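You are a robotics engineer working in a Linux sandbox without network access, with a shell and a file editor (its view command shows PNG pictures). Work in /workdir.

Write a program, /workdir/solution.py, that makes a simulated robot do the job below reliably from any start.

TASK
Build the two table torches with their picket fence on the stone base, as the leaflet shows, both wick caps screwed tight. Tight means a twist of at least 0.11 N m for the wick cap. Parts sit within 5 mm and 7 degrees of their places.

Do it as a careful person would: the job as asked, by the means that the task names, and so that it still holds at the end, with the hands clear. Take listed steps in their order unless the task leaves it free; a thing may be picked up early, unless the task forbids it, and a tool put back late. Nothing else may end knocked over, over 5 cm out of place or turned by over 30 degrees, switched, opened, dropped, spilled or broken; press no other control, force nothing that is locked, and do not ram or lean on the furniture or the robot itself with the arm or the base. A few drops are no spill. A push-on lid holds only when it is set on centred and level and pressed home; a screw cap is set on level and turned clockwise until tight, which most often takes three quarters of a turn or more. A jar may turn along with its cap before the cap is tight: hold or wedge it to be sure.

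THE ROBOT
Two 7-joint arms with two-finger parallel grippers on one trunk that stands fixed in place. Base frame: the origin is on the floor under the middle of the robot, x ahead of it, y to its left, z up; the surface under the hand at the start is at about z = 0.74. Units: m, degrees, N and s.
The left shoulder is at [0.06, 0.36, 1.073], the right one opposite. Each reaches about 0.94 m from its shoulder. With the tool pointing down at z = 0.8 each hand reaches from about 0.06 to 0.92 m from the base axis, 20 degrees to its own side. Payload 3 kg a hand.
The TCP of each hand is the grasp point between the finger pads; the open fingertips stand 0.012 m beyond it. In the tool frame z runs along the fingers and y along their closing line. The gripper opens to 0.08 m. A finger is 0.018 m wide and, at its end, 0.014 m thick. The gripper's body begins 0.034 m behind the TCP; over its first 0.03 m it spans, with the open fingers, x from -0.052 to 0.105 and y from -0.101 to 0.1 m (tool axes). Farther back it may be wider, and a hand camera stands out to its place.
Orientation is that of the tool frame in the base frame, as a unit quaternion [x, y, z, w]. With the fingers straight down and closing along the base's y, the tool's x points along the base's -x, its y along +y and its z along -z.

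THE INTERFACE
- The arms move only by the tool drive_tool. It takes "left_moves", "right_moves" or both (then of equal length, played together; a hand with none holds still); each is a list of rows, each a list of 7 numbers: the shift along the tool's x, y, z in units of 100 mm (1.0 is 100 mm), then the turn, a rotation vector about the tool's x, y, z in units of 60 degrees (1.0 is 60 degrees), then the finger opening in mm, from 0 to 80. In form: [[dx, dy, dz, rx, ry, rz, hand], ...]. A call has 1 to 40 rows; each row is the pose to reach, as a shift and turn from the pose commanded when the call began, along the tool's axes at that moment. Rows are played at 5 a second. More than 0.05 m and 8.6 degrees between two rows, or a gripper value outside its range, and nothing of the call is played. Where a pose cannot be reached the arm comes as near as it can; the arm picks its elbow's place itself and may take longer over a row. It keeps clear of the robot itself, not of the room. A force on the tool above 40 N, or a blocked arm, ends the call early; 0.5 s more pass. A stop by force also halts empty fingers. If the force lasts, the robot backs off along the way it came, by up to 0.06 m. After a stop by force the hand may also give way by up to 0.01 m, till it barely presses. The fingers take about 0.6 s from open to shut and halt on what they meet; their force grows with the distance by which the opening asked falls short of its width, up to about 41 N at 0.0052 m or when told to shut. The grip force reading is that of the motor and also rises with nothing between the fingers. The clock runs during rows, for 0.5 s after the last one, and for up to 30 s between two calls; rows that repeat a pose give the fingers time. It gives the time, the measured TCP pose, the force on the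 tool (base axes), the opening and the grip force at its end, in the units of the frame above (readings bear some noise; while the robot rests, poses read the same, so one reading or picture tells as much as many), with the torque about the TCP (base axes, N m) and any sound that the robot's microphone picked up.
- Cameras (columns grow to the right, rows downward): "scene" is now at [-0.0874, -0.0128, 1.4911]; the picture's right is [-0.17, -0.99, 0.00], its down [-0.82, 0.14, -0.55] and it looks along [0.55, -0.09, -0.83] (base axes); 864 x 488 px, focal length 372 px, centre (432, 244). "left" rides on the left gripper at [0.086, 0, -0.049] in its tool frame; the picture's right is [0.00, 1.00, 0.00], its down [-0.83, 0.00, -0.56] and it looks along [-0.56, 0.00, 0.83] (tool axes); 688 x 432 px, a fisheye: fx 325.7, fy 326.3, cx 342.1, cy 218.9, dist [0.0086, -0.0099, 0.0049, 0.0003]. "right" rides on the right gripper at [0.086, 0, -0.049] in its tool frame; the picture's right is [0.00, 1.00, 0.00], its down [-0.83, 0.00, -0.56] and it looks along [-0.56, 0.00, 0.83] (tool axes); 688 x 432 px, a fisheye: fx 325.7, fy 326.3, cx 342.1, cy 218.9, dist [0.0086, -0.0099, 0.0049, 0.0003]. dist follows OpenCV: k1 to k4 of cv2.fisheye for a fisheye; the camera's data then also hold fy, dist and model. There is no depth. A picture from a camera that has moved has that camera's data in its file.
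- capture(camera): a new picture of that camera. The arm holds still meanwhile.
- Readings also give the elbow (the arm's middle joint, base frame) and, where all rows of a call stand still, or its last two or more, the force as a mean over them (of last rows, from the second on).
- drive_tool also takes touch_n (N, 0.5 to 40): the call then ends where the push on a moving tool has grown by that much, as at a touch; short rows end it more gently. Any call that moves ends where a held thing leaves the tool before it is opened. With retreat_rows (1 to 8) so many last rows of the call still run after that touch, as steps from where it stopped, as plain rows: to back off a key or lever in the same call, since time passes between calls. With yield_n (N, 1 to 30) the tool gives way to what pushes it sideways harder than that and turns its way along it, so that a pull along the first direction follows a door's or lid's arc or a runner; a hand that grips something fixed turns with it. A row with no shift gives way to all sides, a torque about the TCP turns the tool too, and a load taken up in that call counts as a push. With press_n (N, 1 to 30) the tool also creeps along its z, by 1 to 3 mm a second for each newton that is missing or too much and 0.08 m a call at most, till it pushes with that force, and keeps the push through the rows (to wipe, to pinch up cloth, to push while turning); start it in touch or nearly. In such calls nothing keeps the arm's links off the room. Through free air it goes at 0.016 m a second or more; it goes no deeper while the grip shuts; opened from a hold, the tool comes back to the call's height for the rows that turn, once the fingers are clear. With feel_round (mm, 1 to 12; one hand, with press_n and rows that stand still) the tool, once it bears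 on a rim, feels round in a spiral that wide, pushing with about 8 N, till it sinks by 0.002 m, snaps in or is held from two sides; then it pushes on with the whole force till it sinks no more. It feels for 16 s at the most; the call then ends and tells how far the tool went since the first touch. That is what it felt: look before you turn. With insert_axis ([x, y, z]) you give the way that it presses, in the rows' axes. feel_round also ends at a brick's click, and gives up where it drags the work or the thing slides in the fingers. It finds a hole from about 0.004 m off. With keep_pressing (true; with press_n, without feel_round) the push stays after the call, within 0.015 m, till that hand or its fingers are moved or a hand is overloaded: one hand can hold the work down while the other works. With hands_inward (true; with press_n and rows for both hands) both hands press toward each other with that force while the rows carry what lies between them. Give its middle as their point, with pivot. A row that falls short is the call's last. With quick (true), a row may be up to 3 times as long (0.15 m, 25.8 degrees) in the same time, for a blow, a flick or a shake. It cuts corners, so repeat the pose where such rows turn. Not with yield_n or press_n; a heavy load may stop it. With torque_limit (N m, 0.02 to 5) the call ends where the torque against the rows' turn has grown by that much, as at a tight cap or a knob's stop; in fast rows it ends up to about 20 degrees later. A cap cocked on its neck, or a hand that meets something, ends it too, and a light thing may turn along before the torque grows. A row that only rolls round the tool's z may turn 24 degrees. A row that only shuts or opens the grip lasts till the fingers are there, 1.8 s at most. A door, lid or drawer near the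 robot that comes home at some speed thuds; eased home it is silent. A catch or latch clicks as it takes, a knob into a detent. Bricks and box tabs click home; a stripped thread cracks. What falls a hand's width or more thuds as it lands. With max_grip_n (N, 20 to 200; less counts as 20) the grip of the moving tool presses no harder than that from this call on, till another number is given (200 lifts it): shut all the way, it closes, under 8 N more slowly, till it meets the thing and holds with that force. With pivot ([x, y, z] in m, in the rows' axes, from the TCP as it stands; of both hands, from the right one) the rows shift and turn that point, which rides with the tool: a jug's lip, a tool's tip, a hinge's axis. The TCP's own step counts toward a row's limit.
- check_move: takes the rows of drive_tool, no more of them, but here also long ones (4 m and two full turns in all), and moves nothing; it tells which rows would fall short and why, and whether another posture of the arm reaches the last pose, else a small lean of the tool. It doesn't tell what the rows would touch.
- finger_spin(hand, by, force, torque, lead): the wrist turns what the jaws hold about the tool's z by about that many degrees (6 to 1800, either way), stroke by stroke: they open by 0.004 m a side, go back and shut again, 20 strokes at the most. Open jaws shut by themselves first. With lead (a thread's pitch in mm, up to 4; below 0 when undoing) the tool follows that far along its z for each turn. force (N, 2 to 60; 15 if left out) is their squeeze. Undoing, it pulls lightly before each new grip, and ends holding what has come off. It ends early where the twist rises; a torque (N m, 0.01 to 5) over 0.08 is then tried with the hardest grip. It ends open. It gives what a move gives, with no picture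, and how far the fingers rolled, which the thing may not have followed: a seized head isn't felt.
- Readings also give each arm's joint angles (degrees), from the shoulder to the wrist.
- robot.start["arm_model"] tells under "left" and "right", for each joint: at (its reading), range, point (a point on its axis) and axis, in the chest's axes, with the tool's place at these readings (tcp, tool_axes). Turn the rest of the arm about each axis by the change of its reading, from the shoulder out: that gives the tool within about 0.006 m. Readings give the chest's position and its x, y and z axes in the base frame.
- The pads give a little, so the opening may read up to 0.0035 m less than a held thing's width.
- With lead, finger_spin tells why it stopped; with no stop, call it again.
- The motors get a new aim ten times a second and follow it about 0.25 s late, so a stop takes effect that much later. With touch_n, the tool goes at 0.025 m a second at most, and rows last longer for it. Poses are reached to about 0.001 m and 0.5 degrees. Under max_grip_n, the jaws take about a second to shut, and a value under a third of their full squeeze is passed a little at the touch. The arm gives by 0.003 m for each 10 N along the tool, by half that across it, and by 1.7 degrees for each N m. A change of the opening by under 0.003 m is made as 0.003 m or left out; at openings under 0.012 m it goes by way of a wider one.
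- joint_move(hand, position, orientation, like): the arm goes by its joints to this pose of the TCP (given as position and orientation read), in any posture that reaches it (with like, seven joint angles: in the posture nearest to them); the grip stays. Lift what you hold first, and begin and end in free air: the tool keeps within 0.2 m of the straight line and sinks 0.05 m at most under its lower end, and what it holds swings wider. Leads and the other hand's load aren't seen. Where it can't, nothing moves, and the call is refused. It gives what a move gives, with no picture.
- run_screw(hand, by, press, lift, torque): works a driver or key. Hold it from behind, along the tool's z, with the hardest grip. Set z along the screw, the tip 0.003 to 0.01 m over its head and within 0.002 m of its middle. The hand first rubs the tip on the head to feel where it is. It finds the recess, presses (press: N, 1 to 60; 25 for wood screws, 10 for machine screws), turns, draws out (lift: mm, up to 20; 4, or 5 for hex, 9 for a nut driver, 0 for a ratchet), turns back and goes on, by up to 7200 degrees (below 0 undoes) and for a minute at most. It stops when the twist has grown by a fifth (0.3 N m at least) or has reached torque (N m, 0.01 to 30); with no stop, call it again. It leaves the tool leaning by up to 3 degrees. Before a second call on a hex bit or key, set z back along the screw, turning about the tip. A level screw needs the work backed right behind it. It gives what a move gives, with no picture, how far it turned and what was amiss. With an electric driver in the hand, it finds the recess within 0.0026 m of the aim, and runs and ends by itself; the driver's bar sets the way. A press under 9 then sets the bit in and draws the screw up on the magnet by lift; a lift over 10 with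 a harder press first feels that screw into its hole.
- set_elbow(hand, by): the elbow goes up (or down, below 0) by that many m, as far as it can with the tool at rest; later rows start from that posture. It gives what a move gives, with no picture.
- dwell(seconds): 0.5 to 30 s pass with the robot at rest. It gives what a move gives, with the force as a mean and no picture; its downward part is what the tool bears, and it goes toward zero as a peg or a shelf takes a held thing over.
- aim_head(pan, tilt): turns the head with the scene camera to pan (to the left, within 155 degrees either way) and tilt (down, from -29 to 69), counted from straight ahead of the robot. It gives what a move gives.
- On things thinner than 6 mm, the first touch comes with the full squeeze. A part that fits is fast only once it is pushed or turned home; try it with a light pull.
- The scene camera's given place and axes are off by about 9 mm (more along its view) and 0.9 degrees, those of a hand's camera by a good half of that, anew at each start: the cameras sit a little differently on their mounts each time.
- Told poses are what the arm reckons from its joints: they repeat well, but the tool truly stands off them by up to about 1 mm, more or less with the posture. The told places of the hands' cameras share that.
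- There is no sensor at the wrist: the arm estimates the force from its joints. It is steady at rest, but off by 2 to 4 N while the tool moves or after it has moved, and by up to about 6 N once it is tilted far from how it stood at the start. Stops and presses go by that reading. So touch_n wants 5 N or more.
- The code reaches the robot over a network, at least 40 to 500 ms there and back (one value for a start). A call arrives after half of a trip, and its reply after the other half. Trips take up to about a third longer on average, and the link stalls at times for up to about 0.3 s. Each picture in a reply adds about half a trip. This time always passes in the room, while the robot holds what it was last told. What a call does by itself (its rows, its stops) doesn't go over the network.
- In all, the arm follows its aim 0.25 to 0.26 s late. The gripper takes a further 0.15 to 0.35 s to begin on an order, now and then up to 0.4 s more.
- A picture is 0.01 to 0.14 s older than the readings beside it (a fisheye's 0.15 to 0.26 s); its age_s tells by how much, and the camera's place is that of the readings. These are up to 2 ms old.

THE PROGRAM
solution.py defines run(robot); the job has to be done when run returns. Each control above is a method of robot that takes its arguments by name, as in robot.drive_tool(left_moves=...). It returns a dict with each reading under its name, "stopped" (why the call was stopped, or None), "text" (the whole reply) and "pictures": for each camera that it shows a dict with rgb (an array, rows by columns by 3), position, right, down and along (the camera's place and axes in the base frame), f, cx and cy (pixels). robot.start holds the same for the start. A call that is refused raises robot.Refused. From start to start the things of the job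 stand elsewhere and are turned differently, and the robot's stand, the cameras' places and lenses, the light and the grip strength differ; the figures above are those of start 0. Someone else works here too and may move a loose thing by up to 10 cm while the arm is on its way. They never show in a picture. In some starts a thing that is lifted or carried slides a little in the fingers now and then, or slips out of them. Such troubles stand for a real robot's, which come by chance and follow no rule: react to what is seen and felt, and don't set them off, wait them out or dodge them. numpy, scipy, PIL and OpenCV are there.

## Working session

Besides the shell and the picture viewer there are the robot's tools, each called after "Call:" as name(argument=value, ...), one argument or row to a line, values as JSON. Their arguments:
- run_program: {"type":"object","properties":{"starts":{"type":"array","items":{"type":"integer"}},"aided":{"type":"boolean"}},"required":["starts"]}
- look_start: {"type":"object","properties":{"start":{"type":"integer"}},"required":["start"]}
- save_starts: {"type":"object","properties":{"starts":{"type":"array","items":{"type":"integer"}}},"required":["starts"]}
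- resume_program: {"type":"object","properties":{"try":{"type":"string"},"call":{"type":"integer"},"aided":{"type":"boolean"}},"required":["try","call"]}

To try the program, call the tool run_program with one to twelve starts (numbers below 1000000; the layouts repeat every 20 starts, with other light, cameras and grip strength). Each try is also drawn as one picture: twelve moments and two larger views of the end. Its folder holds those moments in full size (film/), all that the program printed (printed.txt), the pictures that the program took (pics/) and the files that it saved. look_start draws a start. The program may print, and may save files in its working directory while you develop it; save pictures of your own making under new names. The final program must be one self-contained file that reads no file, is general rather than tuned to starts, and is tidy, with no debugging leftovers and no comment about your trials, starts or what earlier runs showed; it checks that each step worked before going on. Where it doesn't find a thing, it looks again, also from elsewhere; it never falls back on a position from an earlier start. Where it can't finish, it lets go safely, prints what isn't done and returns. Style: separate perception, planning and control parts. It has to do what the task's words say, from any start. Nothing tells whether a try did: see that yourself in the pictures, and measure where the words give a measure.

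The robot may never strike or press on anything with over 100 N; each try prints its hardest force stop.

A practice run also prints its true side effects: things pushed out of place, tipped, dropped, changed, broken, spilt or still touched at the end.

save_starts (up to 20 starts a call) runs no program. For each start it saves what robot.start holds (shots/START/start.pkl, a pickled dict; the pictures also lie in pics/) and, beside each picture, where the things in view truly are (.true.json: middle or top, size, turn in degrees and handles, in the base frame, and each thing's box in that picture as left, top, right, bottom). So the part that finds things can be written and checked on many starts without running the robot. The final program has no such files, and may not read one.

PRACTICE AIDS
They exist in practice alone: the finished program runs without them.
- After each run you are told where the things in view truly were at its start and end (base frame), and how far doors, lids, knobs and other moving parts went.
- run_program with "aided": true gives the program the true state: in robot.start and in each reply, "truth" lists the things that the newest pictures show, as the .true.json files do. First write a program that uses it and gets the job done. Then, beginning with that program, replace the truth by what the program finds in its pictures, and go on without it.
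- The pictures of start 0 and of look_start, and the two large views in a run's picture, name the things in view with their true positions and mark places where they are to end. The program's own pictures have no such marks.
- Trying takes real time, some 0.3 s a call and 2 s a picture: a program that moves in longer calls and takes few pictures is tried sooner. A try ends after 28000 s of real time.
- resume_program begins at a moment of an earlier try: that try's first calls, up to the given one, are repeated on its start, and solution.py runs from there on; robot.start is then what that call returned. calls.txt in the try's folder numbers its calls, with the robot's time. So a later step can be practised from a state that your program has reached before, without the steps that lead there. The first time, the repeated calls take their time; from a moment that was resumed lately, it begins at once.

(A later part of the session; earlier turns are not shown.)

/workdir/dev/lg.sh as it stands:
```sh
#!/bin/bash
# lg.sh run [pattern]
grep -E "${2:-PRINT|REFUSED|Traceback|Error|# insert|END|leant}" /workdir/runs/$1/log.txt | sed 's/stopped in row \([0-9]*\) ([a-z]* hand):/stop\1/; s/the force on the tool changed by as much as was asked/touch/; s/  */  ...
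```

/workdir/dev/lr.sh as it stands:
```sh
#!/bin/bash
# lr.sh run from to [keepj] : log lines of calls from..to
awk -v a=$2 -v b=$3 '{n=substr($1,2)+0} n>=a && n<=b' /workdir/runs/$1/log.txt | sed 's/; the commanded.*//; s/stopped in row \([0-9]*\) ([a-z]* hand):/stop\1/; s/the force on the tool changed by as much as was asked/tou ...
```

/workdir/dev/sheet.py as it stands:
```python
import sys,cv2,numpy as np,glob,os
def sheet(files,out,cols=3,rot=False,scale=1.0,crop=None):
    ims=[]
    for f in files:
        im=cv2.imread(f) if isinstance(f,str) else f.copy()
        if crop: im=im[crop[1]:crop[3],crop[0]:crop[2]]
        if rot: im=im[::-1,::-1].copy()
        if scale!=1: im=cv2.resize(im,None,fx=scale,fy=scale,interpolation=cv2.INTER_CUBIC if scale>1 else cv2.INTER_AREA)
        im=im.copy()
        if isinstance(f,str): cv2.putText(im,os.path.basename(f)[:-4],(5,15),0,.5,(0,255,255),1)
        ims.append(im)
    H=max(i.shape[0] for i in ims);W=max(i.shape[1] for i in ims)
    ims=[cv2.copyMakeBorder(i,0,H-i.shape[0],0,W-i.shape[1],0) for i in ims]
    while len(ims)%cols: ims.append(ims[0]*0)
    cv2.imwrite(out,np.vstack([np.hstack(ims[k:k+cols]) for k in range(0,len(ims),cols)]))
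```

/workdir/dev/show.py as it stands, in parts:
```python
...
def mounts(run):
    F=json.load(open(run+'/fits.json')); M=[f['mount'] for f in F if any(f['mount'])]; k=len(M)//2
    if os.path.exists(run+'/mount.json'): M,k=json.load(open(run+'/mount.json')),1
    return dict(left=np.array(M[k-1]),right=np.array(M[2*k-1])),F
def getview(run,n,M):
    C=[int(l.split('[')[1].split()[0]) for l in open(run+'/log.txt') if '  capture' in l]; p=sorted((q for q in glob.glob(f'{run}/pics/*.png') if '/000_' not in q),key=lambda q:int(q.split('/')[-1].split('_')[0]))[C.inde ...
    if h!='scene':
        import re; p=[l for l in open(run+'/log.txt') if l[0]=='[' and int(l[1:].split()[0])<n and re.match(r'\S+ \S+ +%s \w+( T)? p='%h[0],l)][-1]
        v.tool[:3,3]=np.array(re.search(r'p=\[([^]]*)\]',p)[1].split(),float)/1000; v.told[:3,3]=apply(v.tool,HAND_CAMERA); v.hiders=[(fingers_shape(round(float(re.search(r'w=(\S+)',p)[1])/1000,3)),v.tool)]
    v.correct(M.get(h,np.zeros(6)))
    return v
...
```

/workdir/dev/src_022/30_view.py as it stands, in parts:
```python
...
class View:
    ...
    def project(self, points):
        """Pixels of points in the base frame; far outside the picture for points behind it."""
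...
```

View /workdir/view/a.png

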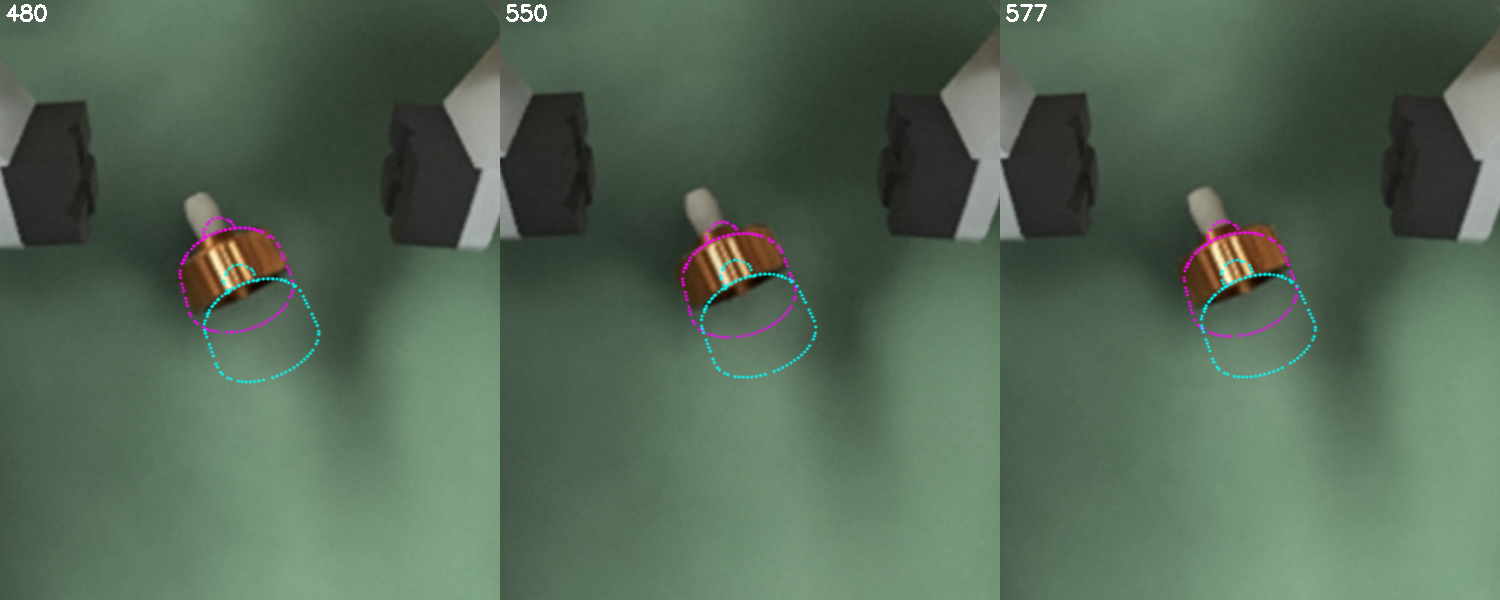

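```bash
cd /workdir && W=230 dev/lr.sh 023_start312 475 477 | tail -8;  W=230 dev/lr.sh 023_start312 504 507 | tail -8; for r in 313 306 317; do echo == $r; dev/lg.sh 023_start$r 'PRINT|# [wrfi]|DROP|leant' 170 | tail -28; done; cd dev; python3 show.py 023_start312 477 505 576 cap
```

```text
[475 1147] l drive p=[ 459.9 286.8 1059.3] yaw -157.0 pit -10.2 w=54.1 F=[1.4, -1.0, 1.6] 
[476 1150] l drive p=[448.9 268.6 860.2] yaw -188.2 pit -11.8 w=54.1 F=[0.9, -1.3, 0.5] 
[477 1150] capture left
[477 1150] fit cap n1 sup 0.42 at [444.1 257.6 760.9] lean 123.0 yaw -7.5 by [-3.9 1.4 -2.1] [-0. -0.7 -0.4] ERR [-5.1 -2.6 -4.1] tilt 90
[477 1150] fit cap n1 sup 0.43 at [445.3 257.2 760.9] lean 123.0 yaw -4.0 by [-2.6 1.5 -2.4] [-0. -3.6 -2.3] ERR [-4.7 -3. -4.1] tilt 90
[477 1150] PRINT Trying to fit the right cap: the cap is no longer where it was.
[504 1223] l drive p=[450.2 268.8 859.7] yaw -9.4 pit 0.1 w=54.1 F=[1.0, -2.0, 0.7] 
[505 1223] capture left
[505 1223] fit cap n1 sup 0.56 at [454.9 256.9 760.9] lean 123.0 yaw -9.7 by [ 6.9 0.6 -1. ] [0. 0.3 0.2] ERR [ 6.2 -3.4 -4.1] tilt 90
[505 1223] fit cap n1 sup 0.55 at [455.4 257.5 760.9] lean 123.0 yaw -8.7 by [ 7.4 0.3 -0.4] [ 0. -0.5 -0.3] ERR [ 6.5 -2.8 -4.1] tilt 90
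[506 1228] l drive T p=[456.5 265.6 782.1] yaw -9.8 pit 0.2 w=54.1 F=[0.5, -0.7, 3.6]  stop20 touch
[507 1229] l drive T p=[456.6 265.9 782.1] yaw -9.8 pit 0.1 w=54.1 F=[0.0, -1.5, 4.6]  stop2 touch
[507 1229] PRINT Trying to fit the right cap: the hand met something on its way to the cap.
== 313
[508 1230] # ready ('cap', None) cpu 1.1
[508 1230] # ready ('cap', None) cpu 1.2
[508 1230] PRINT Trying to fit the right cap: there is no clear way for the cap.
[531 1273] # find_parts ['cap 9,-11'] cpu 1.3
[531 1273] # ready ('cap', None) cpu 1.1
[531 1273] # ready ('cap', None) cpu 1.1
[531 1273] PRINT Trying to fit the right cap: there is no clear way for the cap.
[555 1316] # find_parts ['cap 9,-11'] cpu 1.2
[555 1316] # ready ('cap', None) cpu 1.1
[555 1316] # ready ('cap', None) cpu 1.2
[555 1316] PRINT Trying to fit the right cap: there is no clear way for the cap.
[578 1358] # find_parts ['cap 9,-11'] cpu 1.3
[578 1358] # ready ('cap', None) cpu 1.3
[578 1358] # ready ('cap', None) cpu 1.1
[578 1358] PRINT Trying to fit the right cap: there is no clear way for the cap.
[601 1401] # find_parts ['cap 9,-11'] cpu 1.3
[601 1401] # ready ('cap', None) cpu 1.1
[601 1401] # ready ('cap', None) cpu 1.1
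[601 1401] PRINT Trying to fit the right cap: there is no clear way for the cap.
[625 1444] # find_parts ['cap 9,-11'] cpu 1.3
[625 1444] # ready ('cap', None) cpu 1.1
[625 1444] # ready ('cap', None) cpu 1.1
[625 1444] PRINT Trying to fit the right cap: there is no clear way for the cap.
[648 1486] # find_parts ['cap 9,-11'] cpu 1.5
[648 1486] # ready ('cap', None) cpu 1.2
[648 1486] # ready ('cap', None) cpu 1.2
[648 1486] PRINT Trying to fit the right cap: there is no clear way for the cap.
[648 1486] PRINT Not done: fit the right cap, tighten the right cap.
== 306
[49 90] # will drop cane 22 23
[58 110] DROP at [600.2 -16.5 965. ]
[58 110] PRINT Trying to fit the right cane: the held thing left the tool.
[84 149] # find_parts ['cane -0,-6', 'fence -12,-5', 'basket -5,39', 'basket -13,20', 'canister -5,-25', 'canister -16,-28', 'cap 3,-27', 'cap -9,-34'] cpu 5.6
[84 149] # way_to_seat r fence at [-12. -5.] l0 y95 p0 sk0 o30 -> [0. 0.] l0 y89 p0 z0.846 cost 2.69 via 000 cpu 0.1
[96 179] PRINT Trying to fit the picket fence: the seat for the fence is not seen clearly.
[128 238] # find_parts ['fence -12,-5', 'basket -13,20', 'basket -5,39', 'canister -5,-25', 'canister -16,-28', 'cap 3,-27', 'cap -9,-34'] cpu 5.3
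[128 238] # way_to_seat r fence at [-12. -5.] l0 y95 p0 sk0 o30 -> [0. 0.] l0 y90 p0 z0.846 cost 2.65 via 000 cpu 0.1
[132 255] PRINT Trying to fit the picket fence: the fence is no longer where it was.
[158 296] # find_parts ['basket -13,20', 'basket -5,39', 'canister -5,-25', 'canister -16,-28', 'cap 3,-27', 'cap -9,-34', 'fence -16,-2'] cpu 27.3
[158 296] # way_to_seat r fence at [-16. -2.] l0 y95 p0 sk0 o30 -> [0. 0.] l0 y90 p0 z0.846 cost 2.55 via 000 cpu 0.2
[170 348] PRINT Trying to fit the picket fence: the seat for the fence is not seen clearly.
[201 405] # find_parts ['basket -13,20', 'basket -5,39', 'canister -5,-25', 'canister -16,-28', 'cap 3,-27', 'cap -9,-34', 'fence -16,-2'] cpu 26.5
[201 405] # way_to_seat r fence at [-16. -2.] l0 y95 p0 sk0 o30 -> [0. 0.] l0 y90 p0 z0.846 cost 2.50 via 000 cpu 0.2
[213 456] PRINT Trying to fit the picket fence: the seat for the fence is not seen clearly.
[245 514] # find_parts ['basket -13,20', 'basket -5,39', 'canister -5,-25', 'canister -16,-28', 'cap 3,-27', 'cap -9,-34', 'fence -16,-2'] cpu 26.8
[245 514] # way_to_seat r fence at [-16. -2.] l0 y95 p0 sk0 o30 -> [0. 0.] l0 y90 p0 z0.846 cost 2.45 via 000 cpu 0.2
[257 566] PRINT Trying to fit the picket fence: the seat for the fence is not seen clearly.
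[289 625] # find_parts ['basket -13,20', 'basket -5,39', 'canister -5,-25', 'canister -16,-28', 'cap 3,-27', 'cap -9,-34', 'fence -16,-1'] cpu 27.2
[289 625] # way_to_seat r fence at [-16. -1.] l0 y95 p0 sk0 o30 -> [0. 0.] l0 y90 p0 z0.846 cost 2.38 via 000 cpu 0.2
[301 677] PRINT Trying to fit the picket fence: the seat for the fence is not seen clearly.
[333 735] # find_parts ['basket -13,20', 'basket -5,39', 'canister -5,-25', 'canister -16,-28', 'cap 3,-27', 'cap -9,-34', 'fence -16,-1'] cpu 27.8
[333 735] # way_to_seat r fence at [-16. -1.] l0 y94 p0 sk0 o30 -> [0. 0.] l0 y90 p0 z0.846 cost 2.55 via 000 cpu 0.2
[345 787] PRINT Trying to fit the picket fence: the seat for the fence is not seen clearly.
[376 844] # find_parts ['basket -13,20', 'basket -5,39', 'canister -5,-25', 'canister -16,-28', 'cap 3,-27', 'cap -9,-34', 'fence -16,-1'] cpu 27.3
[376 844] # way_to_seat r fence at [-16. -1.] l0 y94 p0 sk0 o30 -> [0. 0.] l0 y90 p0 z0.846 cost 2.49 via 000 cpu 0.2
[388 897] PRINT Trying to fit the picket fence: the seat for the fence is not seen clearly.
[396 921] PRINT Not done: fit the picket fence, fit the left basket, fit the right basket, fit the left canister, fit the right canister, fit the left cap, tighten the le
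== 317
[28 50] # find_parts ['cane -2,33', 'cane -1,26', 'fence -12,-13', 'basket 16,15', 'basket -11,29', 'canister 7,-31', 'canister -6,-39', 'cap 4,-17', 'cap 1,-29'] cpu 5.3
[28 50] # ready ('cap', 'r cap at [ 4. -17.] l0 y45 p24 sk0 o54 -> [-11. 18.] l0 y30 p24 z0.758 cost 4.94 via 000') cpu 17.1
[43 130] # way_to_seat l cane at [-2. 33.] l0 y75 p0 sk0 o44 -> [0. 7.] l0 y0 p0 z0.870 cost 0.62 via 000 cpu 1.2
[43 130] # will drop cane 12 21
[51 152] DROP at [ 490.7 255.3 1030.2]
[51 152] PRINT Trying to fit the left cane: the held thing left the tool.
[77 198] # find_parts ['cane -1,26', 'cane -1,30', 'fence -12,-13', 'basket 16,15', 'basket -11,29', 'canister 7,-31', 'canister -6,-39', 'cap -12,18', 'cap 1,-29'] cpu 5
[77 198] # way_to_seat l cane at [-1. 30.] l0 y75 p0 sk0 o44 -> [-0. 7.] l0 y0 p0 z0.870 cost 1.14 via 000 cpu 1.4
[79 216] PRINT Trying to fit the left cane: the cane is no longer where it was.
[105 264] # find_parts ['cane -1,26', 'cane -1,30', 'fence -12,-13', 'basket 16,15', 'basket -11,29', 'canister 7,-31', 'canister -6,-39', 'cap -12,18', 'cap 1,-29'] cpu 
[105 264] # way_to_seat l cane at [-1. 30.] l0 y75 p0 sk0 o44 -> [-0. 7.] l0 y0 p0 z0.870 cost 1.14 via 000 cpu 1.4
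[109 288] PRINT Trying to fit the left cane: the hand met something on its way to the cane.
[136 337] # find_parts ['cane -1,26', 'cane -1,30', 'fence -12,-13', 'basket 16,15', 'basket -11,29', 'canister 7,-31', 'canister -6,-39', 'cap 1,-29', 'cap -12,18'] cpu 
[136 337] # way_to_seat l cane at [-1. 30.] l0 y75 p0 sk0 o44 -> [-0. 7.] l0 y0 p0 z0.870 cost 1.14 via 000 cpu 1.4
[138 354] PRINT Trying to fit the left cane: the cane is no longer where it was.
[163 401] # find_parts ['cane -1,26', 'cane -1,30', 'fence -12,-13', 'basket 16,15', 'basket -11,29', 'canister 7,-31', 'canister -6,-39', 'cap -12,18', 'cap 1,-29'] cpu 
[163 401] # way_to_seat l cane at [-1. 30.] l0 y75 p0 sk0 o44 -> [-0. 7.] l0 y0 p0 z0.870 cost 1.14 via 000 cpu 1.3
[165 418] PRINT Trying to fit the left cane: the cane is no longer where it was.
[192 467] # find_parts ['cane -1,26', 'cane -1,30', 'fence -12,-13', 'basket 16,15', 'basket -11,29', 'canister 7,-31', 'canister -6,-39', 'cap -12,18', 'cap 1,-29'] cpu 
[192 467] # way_to_seat l cane at [-1. 30.] l0 y75 p0 sk0 o44 -> [-0. 7.] l0 y0 p0 z0.870 cost 1.14 via 000 cpu 1.3
[194 485] PRINT Trying to fit the left cane: the cane is no longer where it was.
[220 533] # find_parts ['cane -1,26', 'cane -1,30', 'fence -12,-13', 'basket 16,15', 'basket -11,29', 'canister 7,-31', 'canister -6,-39', 'cap -12,18', 'cap 1,-29'] cpu 
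[220 533] # way_to_seat l cane at [-1. 30.] l0 y75 p0 sk0 o44 -> [-0. 7.] l0 y0 p0 z0.870 cost 1.14 via 000 cpu 1.3
[222 551] PRINT Trying to fit the left cane: the cane is no longer where it was.
[248 598] # find_parts ['cane -1,26', 'cane -1,30', 'fence -12,-13', 'basket 16,15', 'basket -11,29', 'canister 7,-31', 'canister -6,-39', 'cap -12,18', 'cap 1,-29'] cpu 
[248 598] # way_to_seat l cane at [-1. 30.] l0 y75 p0 sk0 o44 -> [-0. 7.] l0 y0 p0 z0.870 cost 1.14 via 000 cpu 1.4
[252 622] PRINT Trying to fit the left cane: the hand met something on its way to the cane.
[254 628] PRINT Not done: fit the left cane, fit the right cane, fit the picket fence, fit the left basket, fit the right basket, fit the left canister, fit the right can
```

View /workdir/view/a.png

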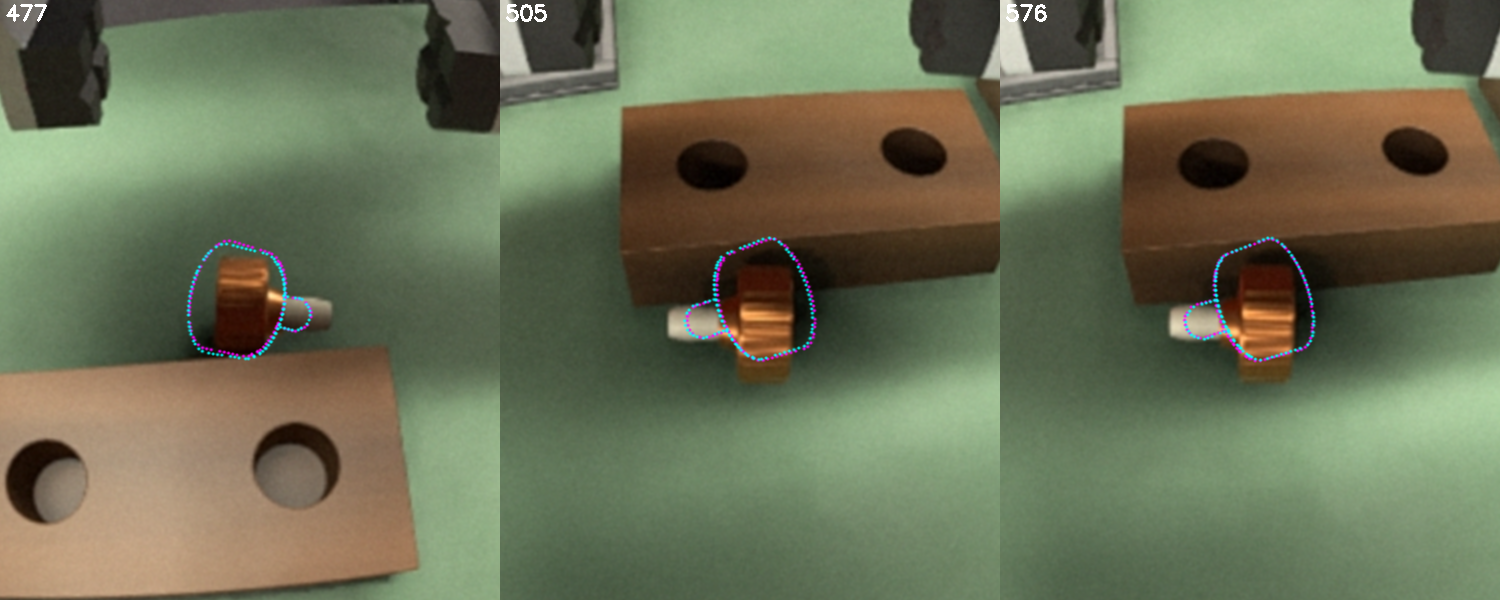

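```bash
cd /workdir && dev/lg.sh 023_start313 'PRINT|# [wrfi]|DROP|leant' 170 | sed -n 14,34p;  W=200 dev/lr.sh 023_start313 508 508 | grep 'fit cap' | head -4; W=200 dev/lr.sh 023_start306 84 84 | grep 'fit cane' | head -8;  W=200 dev/lr.sh 023_start317 77 79 | grep 'fit cane' | head -12; grep -h "left the tool" runs/01[6-9]*/log.txt runs/02[02]*/log.txt | grep -v PRINT | sed 's/j=\[[^]]*\]//; s/  */ /g' | cut -c1-140
```

```text
[134 276] # insert ('basket', 'foot-seat 0.6') cpu 0.3
[138 283] # way_to_seat l basket at [12. 8.] l0 y45 p0 sk0 o75 -> [-0. -7.] l0 y30 p0 z0.936 cost 2.55 via 000 cpu 3.4
[138 283] # will drop basket 4 28
[145 301] DROP at [670.5 111.7 906.8]
[145 301] PRINT Trying to fit the right basket: the held thing left the tool.
[170 340] # find_parts ['basket 12,8', 'canister 9,-24', 'canister -3,-29', 'cap 12,-17', 'cap -3,-17'] cpu 2.9
[170 340] # way_to_seat l basket at [12. 8.] l0 y45 p0 sk0 o75 -> [ 0. -7.] l0 y30 p0 z0.936 cost 2.55 via 000 cpu 3.5
[185 383] # insert ('basket', 'foot-seat 0.3') cpu 0.4
[190 392] # way_to_seat r canister at [ 10. -24.] l0 y0 p0 sk0 o64 -> [0. 7.] l0 y0 p0 z0.966 cost 0.40 via 000 cpu 1.6
[190 392] # will drop canister 7 37
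[197 409] DROP at [ 645. -210.3 936.4]
[197 409] PRINT Trying to fit the left canister: the held thing left the tool.
[222 448] # find_parts ['canister -3,-29', 'cap -3,-17', 'cap 12,-17', 'canister lean 91 hd 169 z -3 15,-22'] cpu 10.2
[222 448] # ready ('canister', None) cpu 0.5
[222 448] # way_to_seat r canister at [ -3. -29.] l0 y15 p0 sk0 o64 -> [-0. 7.] l0 y0 p0 z0.966 cost 0.45 via 000 cpu 0.8
[226 470] PRINT Trying to fit the left canister: the canister is no longer where it was.
[250 508] # find_parts ['canister -8,-27', 'cap -3,-17', 'cap 12,-17', 'canister lean 91 hd 168 z -3 15,-22'] cpu 10.8
[250 508] # ready ('canister', None) cpu 0.4
[250 508] # way_to_seat r canister at [ -8. -27.] l0 y0 p0 sk0 o64 -> [-0. 7.] l0 y0 p0 z0.966 cost 0.36 via 000 cpu 0.7
[265 555] # insert ('canister', 'foot-seat 1.1') cpu 0.4
[269 563] # ready ('canister', None) cpu 0.5
[508 1230] fit cap n10 sup 0.86 at [642.9 -78.6 740. ] lean 0.0 yaw 0.0 by [0.2 1.8 0. ] [0. 0. 0.] ERR [-0.1 0.4 0.5]
[84 149] fit cane n10 sup 0.67 at [596.2 -31.2 746. ] lean 0.0 yaw 0.0 by [1.7 1.1 0. ] [0. 0. 0.] ERR [ 1.2 -0.2 -30. ]
[77 198] fit cane n10 sup 0.88 at [486.3 293.1 746. ] lean 0.0 yaw 0.0 by [ 0.8 -3.1 0. ] [0. 0. 0.] ERR [-0.7 0.1 0. ]
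[77 198] fit cane n10 sup 0.88 at [486.3 293. 746. ] lean 0.0 yaw 0.0 by [ 0.8 -3.2 0. ] [0. 0. 0.] ERR [-0.7 -0. 0. ]
[77 198] fit cane n10 sup 0.81 at [486.1 328.6 746. ] lean 0.0 yaw 0.0 by [-4.4 -2.6 0. ] [0. 0. 0.] ERR [ 0.1 -0.4 -24. ]
[79 216] fit cane n1 sup 0.54 at [486.7 330.5 746. ] lean 0.0 yaw 0.0 by [0.6 1.9 0. ] [0. 0. 0.] ERR [ 0.7 1.5 -24. ]
[79 216] fit cane n1 sup 0.56 at [486.8 331. 746. ] lean 0.0 yaw 0.0 by [0.8 2.4 0. ] [0. 0. 0.] ERR [ 0.8 2. -24. ]
[36 66] l drive p=[401.1 223.5 904.7] yaw -60.0 pit 0.1 w=0.0 F=[-0.4, 1.7, -0.1] stopped in row 8 (left hand): the held thing left the tool
[88 165] l drive p=[ 403.5 257.6 1055.8] yaw -0.0 pit 0.0 w=0.0 F=[-1.2, 1.8, -0.2] heard: thud stopped in row 5 (left hand): the held thing
[138 260] r drive p=[299.9 61.8 995.1] yaw -75.6 pit -0.1 w=0.0 F=[0.6, -0.2, -1.6] heard: thud stopped in row 4 (right hand): the held thin
[177 217] l drive p=[525.9 185. 899.7] yaw -29.8 pit -0.1 w=0.0 F=[-0.3, 0.8, -1.9] stopped in row 4 (left hand): the held thing left the to
[289 353] r drive p=[ 389.1 -214.8 841.5] yaw -0.2 pit 0.2 w=30.6 F=[-0.9, -0.5, 0.7] stopped in row 4 (right hand): the held thing left the
[124 256] l drive p=[ 503. 91.5 1055.2] yaw 45.0 pit 12.0 w=0.0 F=[1.7, -1.5, -1.4] heard: thud stopped in row 5 (left hand): the held thing
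[158 327] r drive p=[ 548.6 -299.6 833.9] yaw -0.1 pit -0.3 w=30.6 F=[0.7, 0.2, -1.2] stopped in row 14 (right hand): the held thing left th
[70 171] l drive p=[ 501. -39.3 1055.9] yaw -0.1 pit 0.2 w=0.0 F=[-1.1, 1.2, -1.2] heard: thud stopped in row 12 (left hand): the held thing
[122 296] l drive p=[658.3 151.2 980.7] yaw -104.9 pit -11.9 w=0.0 F=[-0.6, -1.6, -0.7] heard: thud stopped in row 33 (left hand): the held 
[92 214] l drive p=[396.4 181. 897.9] yaw -45.0 pit 0.3 w=45.4 F=[-0.1, -0.4, 0.1] stopped in row 7 (left hand): the held thing left the too
[164 357] r drive p=[ 745.9 -337.7 872.5] yaw 164.9 pit -0.4 w=33.8 F=[0.2, -1.6, -0.9] stopped in row 6 (right hand): the held thing left t
[201 462] r drive T p=[ 716.9 -328.6 799.5] yaw -113.4 pit 11.7 w=24.1 F=[0.7, -1.5, -0.4] stopped in row 12 (right hand): the held thing le
[287 708] r drive p=[ 554. -71.5 1017.2] yaw 24.6 pit -0.2 w=24.1 F=[0.2, -2.9, -0.2] heard: thud stopped in row 9 (right hand): the held th
[574 1468] r drive T p=[ 549.5 -244.2 799.1] yaw 15.0 pit -53.7 w=0.0 F=[-2.0, -2.4, -1.1] stopped in row 15 (right hand): the held thing le
[146 317] r drive p=[ 459.5 -423. 993.9] yaw 14.7 pit 0.1 w=30.8 F=[-1.1, 1.5, -0.4] heard: thud stopped in row 15 (right hand): the held th
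```

```bash
cd /workdir/dev; grep -n capture ../runs/023_start306/log.txt | sed -n 18,30p | cut -c1-40 | tr '\n' ' '; echo;  grep -n capture ../runs/023_start317/log.txt | sed -n 14,30p | cut -c1-40 | tr '\n' ' '; echo; grep capture ../runs/023_start313/log.txt | awk '{n=substr($1,2)+0} n>509 && n<531' | tr '\n' ' '; cat t_fall.py t_find.py t_sup.py lib.py
```

```text
95:[53 98]   capture left 108:[62 116]   capture left 110:[64 119]   capture left 112:[66 122]   capture left 114:[68 125]   capture left 116:[70 128]   capture left 120:[74 133]   capture right 122:[76 136]   capture right 124:[78 139]   capture right 126:[80 142]   capture right 128:[82 145]   capture right 150:[86 161]   capture right 154:[88 166]   capture right 
84:[45 135]   capture left 87:[47 141]   capture left 100:[56 159]   capture left 102:[58 163]   capture left 104:[60 166]   capture left 106:[62 170]   capture left 108:[64 173]   capture left 111:[67 178]   capture right 113:[69 182]   capture right 115:[71 186]   capture right 117:[73 189]   capture right 119:[75 193]   capture right 144:[79 216]   capture left 152:[84 225]   capture left 154:[86 229]   capture left 156:[88 232]   capture left 158:[90 236]   capture left 
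[510 1240]   capture left [512 1243]   capture left [514 1246]   capture left [516 1249]   capture left [518 1252]   capture left [521 1256]   capture right [523 1260]   capture right [525 1262]   capture right [527 1266]   capture right [529 1269]   capture right from show import *
import lib
np.set_printoptions(precision=0)
def final_views(run):
    M,F=mounts(run); C=[int(l[1:].split()[0]) for l in open(run+'/log.txt') if '  capture' in l and 'scene' not in l][-18:]
    V=[getview(run,n,M) for n in C]; w=World(); w.stone=Thing(STONE,np.array([f for f in F if f['name']=='stone'][-1]['frame'])); w.middle=w.stone.place[:2]
    return w,V[:5]+V[9:14],V
if __name__=='__main__':
  verbose=os.environ.get('V','').split(',')
  for run in sum((sorted(glob.glob('/workdir/runs/'+p)) for p in sys.argv[1:]),[]):
    if not os.path.exists(run+'/truth.json'): continue
    w,V,A=final_views(run); T=[t for t in json.load(open(run+'/truth.json')) if t['name'].split()[-1] in [k.name for k in PARTS]]; t0=time.time()
    _r=World.rate; S={}
    def spy(s,th,*a):
        m=th.middle; q=_r(s,th,*a); S[th]=q
        if th.kind.name in verbose: print('    ',th.kind.name,(m-s.stone.place)*1000,'->',(th.middle-s.stone.place)*1000,'lean %.0f sup %.2f'%(lean_of(th.frame),q))
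        return q
    World.rate=spy; w.find_parts(V); more=any(map(w.missing,PARTS))
    if more: w.find_parts(A)
    World.rate=_r; out=[]; left=list(w.loose)
    for t in T:
        c=[th for th in left if t['name'].endswith(th.kind.name) and length(th.middle-t['centre'])<.02]
        if c: left.remove(c[0]); e=length(c[0].middle-t['centre'])*1000; out+=['%s %.2f e%.0f l%.0f/%s'%(c[0].kind.name,S[c[0]],e,lean_of(c[0].frame),t.get('tilt'))]*bool(e>3.5 or S[c[0]]<.66 or c[0].fallen or c[0].lowest>.01)
        else: out.append('MISSED %s %s tilt %s'%(t['name'].split()[-1],(np.array(t['centre'])-w.stone.place)*1000,t.get('tilt')))
    print(run[-11:],'more'*more,'%.0fs'%(time.time()-t0),'; '.join(out),*['EXTRA %s %.2f %s l%.0f'%(th.kind.name,S[th],(th.middle-w.stone.place)*1000,lean_of(th.frame)) for th in left],flush=True)
# t_find.py run... : first survey of each run, offline
from show import *
from geo import truth
def survey_views(run,k=0):
    M,F=mounts(run); ns=sorted({f['n'] for f in F if f['views']>=10}); n=ns[k]
    C=[int(l.split('[')[1].split()[0]) for l in open(run+'/log.txt') if '  capture' in l]; cnt=max(f['views'] for f in F if f['n']==n)
    V=[getview(run,c,M) for c in [c for c in C if c<=n][-cnt:]]
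    for v in V: v.hiders=[(fingers_shape(.08),v.tool)]
    return V,[f for f in F if f['n']==n]
if __name__=='__main__':
  for r in sys.argv[1:]:
   for run in glob.glob('/workdir/runs/'+r):
    V,F=survey_views(run); w=World(); w.stone=Thing(STONE,np.array([f for f in F if f['name']=='stone'][-1]['frame'])); w.middle=w.stone.place[:2]
    T=truth(int(run.split('start')[1])%20); sup=[]; _l=locate
    import lib
    def spy(*a,**k):
        f=_l(*a,**k); sup.append(round(float(f.support),2)); return f
    lib.locate=spy; t=time.time(); w.find_parts(V); lib.locate=_l
    print(run[-12:],'%.1fs'%(time.time()-t),sup)
    print('  ',*['%s %s'%(th.kind.name,min(((apply(th.frame,(-.002*(th.kind is FENCE),0,0))-t['centre'])[:2]*1000 for t in T if t['name'].endswith(th.kind.name)),key=length).round().astype(int)) for th in w.loose])
import glob,json,sys,collections,numpy as np
S=collections.defaultdict(list)
for r in sorted(sum((glob.glob('/workdir/runs/'+a) for a in sys.argv[1:]),[])):
    F=json.load(open(r+'/fits.json')); G=collections.defaultdict(list)
    for f in F:
        if f['views']<=2 and f['n']>5: G[f['n'],f['name'],f['held'],f['views'],round(f['frame'][1][3]/.05) if f['name']=='cane' else 0].append(f)
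    for (n,name,held,v,_),fs in G.items():
        f=max(fs,key=lambda f:f['support']); z=f['frame'][2][3]-.74; up=f['frame'][2][2]>.9
        sit='held' if held else 'fallen' if not up else 'table' if z<.007 else 'built%d'%v
        S[name,sit].append((round(f['support'],2),r[-7:]+':%d'%n))
for k in sorted(S):
    v=sorted(S[k]); print(k,len(v),'med',v[len(v)//2][0],' '.join('%s(%s)'%(a,b.replace('tart','')) for a,b in v[:7]))
import glob,json,os,sys,time,pickle
for _f in sorted(glob.glob('/workdir/src/*.py')): exec(compile(open(_f).read(),_f,'exec'))
np.set_printoptions(precision=4, suppress=True, linewidth=200)
from sheet import sheet
def pic(p):
    c=json.load(open(p[:-4]+'.json')); c['rgb']=cv2.imread(p)[:,:,::-1].copy(); return c
CAM=np.eye(4); CAM[:3,:3]=np.array([[0,1,0],[-.8276,0,-.5613],[-.5613,0,.8276]]).T; CAM[:3,3]=[.086,0,-.049]
def vload(p):
    v=View(pic(p)); v.name=p
    if 'scene' not in p: v.tool=v.told@np.linalg.inv(CAM)
    return v
def draw(view,items,scale=1,crop=None,hiders=()):
    im=cv2.resize(view.rgb[:,:,::-1],None,fx=scale,fy=scale,interpolation=cv2.INTER_CUBIC); allp=[]
    for k,(shape,frame) in enumerate(items):
        px,_,_=edge_rows(shape,frame,view,hiders,frame); px=(px+.5)*scale-.5; allp.append(px)
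        for x,y in px: cv2.circle(im,(int(x*16),int(y*16)),14 if scale>1 else 8,[(255,0,255),(255,255,0),(0,0,255)][k%3],-1,cv2.LINE_AA,4)
    if crop:
        P=np.concatenate(allp)
        if len(P)==0: P=np.zeros((1,2))
        c=((P.min(0)+P.max(0))/2).astype(int); im=cv2.getRectSubPix(im,crop,(float(c[0]),float(c[1])))
    return im[::-1,::-1].copy() if view.fisheye is not None else im
def things(run): 
    T={}
    for t in json.load(open(run+'/truth.json')): T.setdefault(t['name'].split()[-1],[]).append(t)
    return T
def hand_views(run,h): return [vload(p) for p in sorted(glob.glob(f'{run}/pics/*_{h}.png')) if '/000_' not in p]
def calibrated(run):
    T=things(run); c=np.array(T['stone'][0]['centre']); F=placed([c[0],c[1],TABLE]); out={}
    for h in ('left','right'):
        V=hand_views(run,h)
        f=fit_outline(STONE.shape,F,V,(.004,.004,.0005,.05,.05,1),mount_slack=(.004,.004,.005,.4,.4,.4))
        for v in V: v.correct(f.mount)
        out[h]=V
    return T,out
def rectify(view,origin,ex,ey,xr,yr,res=0.0002,grid=0.01):
    X,Y=np.meshgrid(np.arange(xr[0],xr[1],res),np.arange(yr[1],yr[0],-res))
    im=cv2.remap(view.rgb[:,:,::-1].copy(),view.project(origin+X[...,None]*ex+Y[...,None]*ey).astype(np.float32),None,cv2.INTER_CUBIC)
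    im=(255*(im/255.)**0.7).astype(np.uint8)
    for x in np.arange(np.ceil(xr[0]/grid)*grid,xr[1],grid):
        for y in np.arange(np.ceil(yr[0]/grid)*grid,yr[1],grid):
            p=(int(round((x-xr[0])/res)),int(round((yr[1]-y)/res))); cv2.drawMarker(im,p,(0,0,255) if abs(x)<1e-6 or abs(y)<1e-6 else (255,255,0),0,5,1)
    return im
RUNS=[r for r in sorted(glob.glob('/workdir/runs/013_*')) if os.path.exists(r+'/truth.json')]
KD={k.name:k for k in (STONE,*PARTS)}; SH={n:k.shape for n,k in KD.items()}
def true_frame(name,t):
    o=np.array(t['centre']); o[2]=t['foot_top_z'][0]; F=placed(o,t['yaw']+90 if name in('fence','stone','holder') else 0)
    return F@placed([.002,0,0]) if name=='fence' else F
```

```bash
cd /workdir/dev; python3 - <<'EOF'
from show import *
ims=[]
for r,ns,pt in (('023_start306',(66,68,80),(0.596,-0.031,.8)),('023_start317',(58,60,79),(.487,.31,.8)),('023_start313',(525,527,523),(.62,-.06,.8))):
    run='/workdir/runs/'+r; M,F=mounts(run)
    for n in ns:
        v=getview(run,n,M); p=v.project(np.array([pt]))[0]
        im=cv2.getRectSubPix(cv2.resize(v.rgb[:,:,::-1],None,fx=1.5,fy=1.5),(450,360),(float(p[0]*1.5),float(p[1]*1.5)))[::-1,::-1].copy(); ims.append(im)
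sheet(ims,'/workdir/view/a.png',cols=3)
EOF
dev=1; cd ..; dev/lg.sh 023_start313 'PRINT|# [wrfi]|DROP|leant' 170 | sed -n 34,62p
```

```text
[269 563] # ready ('canister', None) cpu 0.5
[269 563] # ready ('cap', None) cpu 0.4
[269 563] PRINT Trying to fit the right canister: there is no clear way for the canister.
[293 600] # find_parts ['cap -3,-17', 'cap 12,-17', 'canister lean 91 hd 168 z -4 15,-22'] cpu 11.1
[293 600] # ready ('canister', None) cpu 0.5
[293 600] # ready ('canister', None) cpu 0.5
[293 600] # ready ('cap', None) cpu 0.5
[293 600] PRINT Trying to fit the right canister: there is no clear way for the canister.
[316 650] # find_parts ['cap -3,-17', 'cap 12,-17', 'canister lean 92 hd 168 z -4 15,-22'] cpu 12.3
[316 650] # ready ('canister', None) cpu 0.4
[316 650] # ready ('canister', None) cpu 0.4
[316 650] # ready ('cap', None) cpu 0.4
[316 650] PRINT Trying to fit the right canister: there is no clear way for the canister.
[339 702] # find_parts ['cap -3,-17', 'cap 12,-17', 'canister lean 90 hd 168 z 0 15,-21'] cpu 11.4
[339 702] # ready ('canister', 'r canister at [ 15. -21.] l90 y3 p24 sk15 o65 -> [ 6. -31.] l90 y78 p24 z0.761 cost 7.33 via 010') cpu 34.6
[353 782] # ready ('canister', 'r canister at [ 6. -31.] l90 y-86 p24 sk15 o63 -> [ -1. -34.] l5 y120 p-61 z0.785 cost 2.57 via 110') cpu 14.3
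[369 849] # way_to_seat r canister at [ -1. -34.] l0 y90 p0 sk0 o64 -> [ 0. -7.] l0 y30 p0 z0.966 cost 0.92 via 100 cpu 16.4
[384 884] # insert ('canister', 'foot-seat 1.8') cpu 0.3
[389 892] # way_to_seat r cap at [ 12. -17.] l0 y-15 p0 sk0 o54 -> [-0. 7.] l0 y0 p0 z0.992 cost 1.06 via 100 cpu 1.7
[389 892] # will drop cap 19 38
[397 915] DROP at [ 615.6 -32.2 1016.2]
[397 915] PRINT Trying to fit the left cap: the held thing left the tool.
[422 953] # find_parts ['cap -3,-17', 'cap 9,-11'] cpu 1.7
[422 953] # ready ('cap', None) cpu 1.1
[422 953] # way_to_seat r cap at [ -3. -17.] l0 y60 p0 sk0 o54 -> [-0. 7.] l0 y0 p0 z0.992 cost 1.13 via 000 cpu 2.2
[437 994] # insert ('cap', 'foot-seat 0.6') cpu 0.3
[485 1193] # ready ('cap', None) cpu 1.1
[485 1193] PRINT Trying to fit the right cap: there is no clear way for the cap.
[508 1230] # find_parts ['cap 9,-11'] cpu 1.2
```

View /workdir/view/a.png

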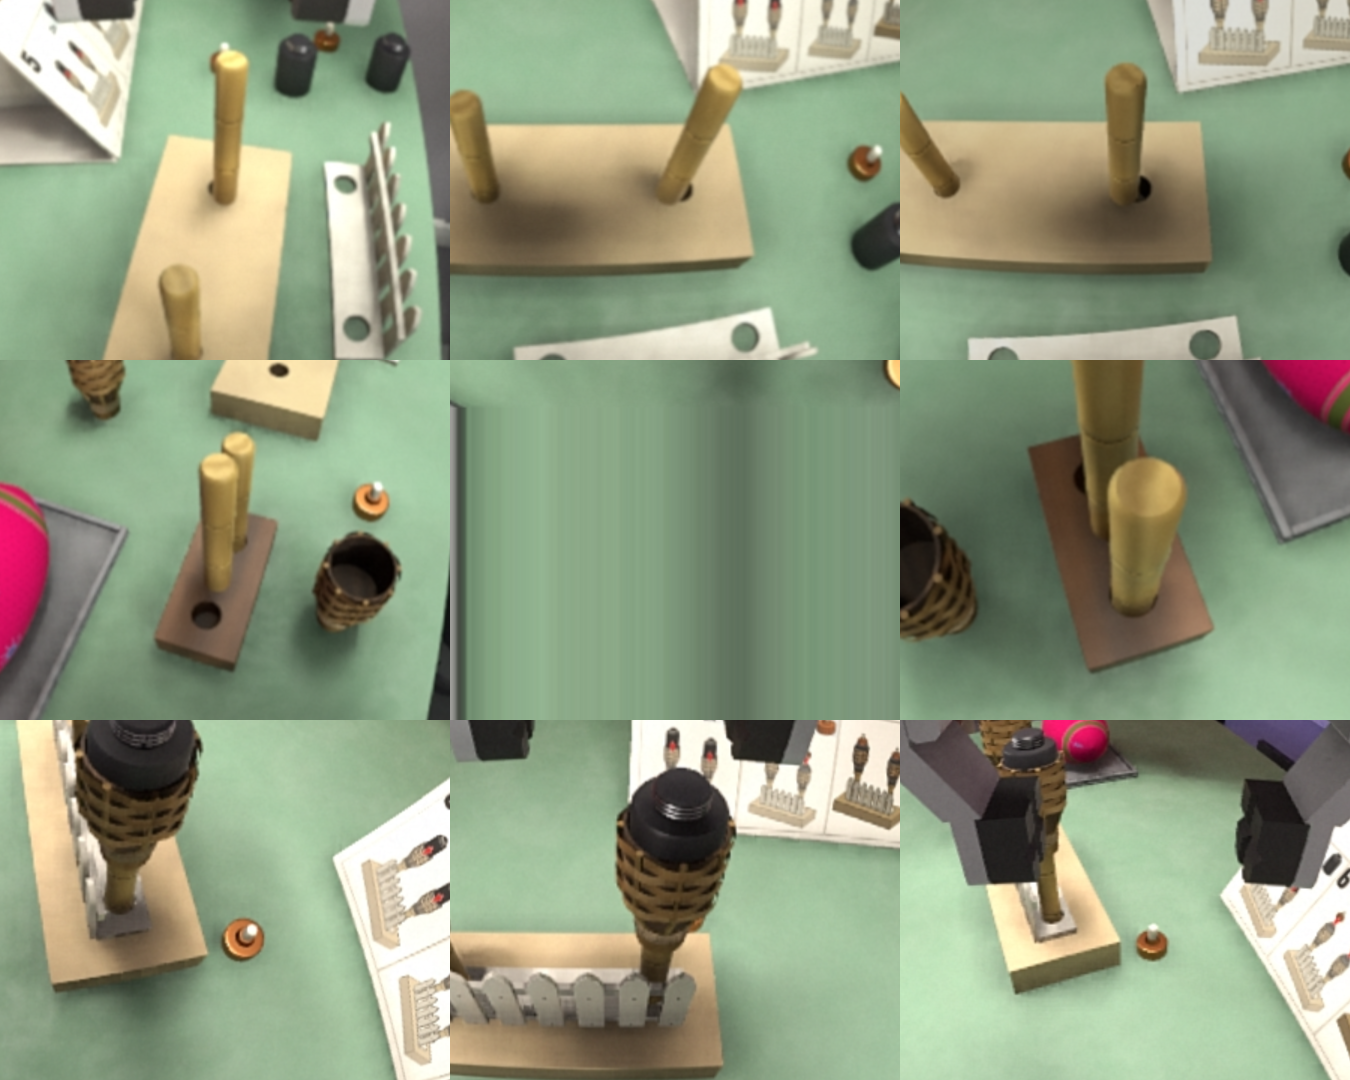

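```bash
cd /workdir/dev; cat t_cap.py; cat t_plan.py | head -50; ls ../runs/023_start313 | head -40
```

```text
from t_up import *
for i in map(int,sys.argv[2:]):
    w,pl=synth(i); c=w.stone.place
    for near in (0,.5,1,1):
        th,others,y=case(w,CAP,123,near); t=time.time(); p=pl.to_seat(th,-HOLE_Y,[o for o in others if not (o.kind is CAP and o.place[2]>.9)]+[Thing(CAP,w.seat(CAP,HOLE_Y))])
        print(i,c[0].round(2),(th.middle-c)[:2]*100,round(th.heading),tell(p,c) or 'NONE %d'%(len(pl.grasps(th,others))),'%.0fs'%(time.time()-t),flush=True)
from lib import *
from geo import start,truth,stone
from types import SimpleNamespace as NS
LIKE=eval(os.environ.get('LIKE','(-25,-15,25,135,5,60,0)'))
def boxpts(F,sx,sy,h):
    g=np.stack(np.meshgrid(np.linspace(-sx/2,sx/2,int(sx/.01)+1),np.linspace(-sy/2,sy/2,int(sy/.01)+1),np.linspace(0,h,int(h/.01)+1)),-1).reshape(-1,3)
    g=g[(np.abs(g[:,0])>sx/2-1e-6)|(np.abs(g[:,1])>sy/2-1e-6)|(g[:,2]>h-1e-6)]; return apply(F,g)
def synth(i,shift=(0,0)):
    T={}
    for t in truth(i): t=dict(t); t['centre']=np.array(t['centre'])+[*shift,0]; T.setdefault(t['name'].split()[-1],[]).append(t)
    c=T['stone'][0]['centre']; P=[]; T.setdefault('leaflet',[dict(centre=c+[.32,-.27,0],yaw=-90,size=[.42,.193])])
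    for n,h in (('leaflet',.25),('holder',.03)):
        t=T[n][0]; P.append(boxpts(placed([*t['centre'][:2],TABLE],t['yaw']),*t['size'][:2],h))
    P.append(boxpts(placed([c[0]+.15,c[1]+.38,TABLE]),.14,.22,.02)); u=np.random.default_rng(0).normal(size=(1200,3)); P.append(u/length(u)[:,None]*[.06,.095,.07]+[c[0]+.145,c[1]+.38,.80])
    rim,d=trace(np.array([(.105,.7,0),(.116,.314,0),(.2,.2,0),(.568,-.234,0),(.9,.7,0)])+[c[0],c[1],PARASOL_RIM],.012)
    P+=[rim+r*(np.cross(UP,d)+UP) for r in (0,.02,.04,.06)]
    P=np.concatenate(P); P=P[P[:,0]<c[0]+.3]
    w=NS(room=np.c_[P,np.full(len(P),.003)],sides=(c[1]-.555,c[1]+.62),stone=Thing(STONE,true_frame('stone',T['stone'][0])))
    V=World(); V.__dict__.update(w.__dict__); w=V; w.middle=c[:2]; w.table=np.stack(np.meshgrid(np.arange(c[0]-.12,c[0]+.26,CELL),np.arange(c[1]-.475,c[1]+.54,CELL),indexing='ij'),-1).reshape(-1,2)
    w.loose=[Thing(k,true_frame(k.name,t)) for k in PARTS for t in T.get(k.name,[])]
    st=start(i); K={h:Kinematics(st,h) for h in SIDES}; parked={}
    for h in SIDES:
        q=np.array(LIKE,float); parked[h]=K[h].follow(q,glide(K[h].forward(q)[0],park_stance(h,c).frame))[-1]
    return w,Planner({h:NS(kinematics=K[h],park=park_stance(h,c),parked=parked[h]) for h in SIDES},w)
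if __name__=='__main__':
  for i in map(int,sys.argv[1:]):
    w,pl=synth(i); built=[w.stone]; loose=list(w.loose); print('start',i,w.stone.place[:2],len(loose),pl.parked['right'].round())
    for k in PARTS:
        for th,y in zip(sorted([t for t in loose if t.kind is k],key=lambda t:-t.place[1]),(HOLE_Y,-HOLE_Y) if k.round else (0,)):
            goal=w.stone.frame@placed([0,y,k.seat]); loose.remove(th); t=time.time(); p=pl.to_seat(th,y,built+loose); g=p and p.grasp; h=0
            print('  %8s'%k.name,(th.place-w.stone.place)[:2].round(2),'NONE' if p is None else '%5s pitch %3d yaw %4d %4d cost %.2f via %d%d%d'%(g.hand,g.stance.pitch,g.stance.yaw,p.release.yaw,p.cost,len(g.approach.stances)>1,len(p.carry)>1,len(p.retreat)>1),h and round(h,3),'%.1fs'%(time.time()-t),end='')
            built.append(Thing(k,goal))
            if k is CAP:
                t=time.time(); s=pl.screwing(goal[:3,3],built+loose); print('  screw',s and (s.holder,s.ready.yaw,s.grip.yaw),'%.1fs'%(time.time()-t),end='')
            print()
calls.txt
film
film.png
fits.json
log.txt
pics
printed.txt
room170.npy
room222.npy
room250.npy
room29.npy
room293.npy
room316.npy
room339.npy
room422.npy
room508.npy
room531.npy
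room555.npy
room578.npy
room601.npy
room62.npy
room625.npy
room648.npy
solution.py
```

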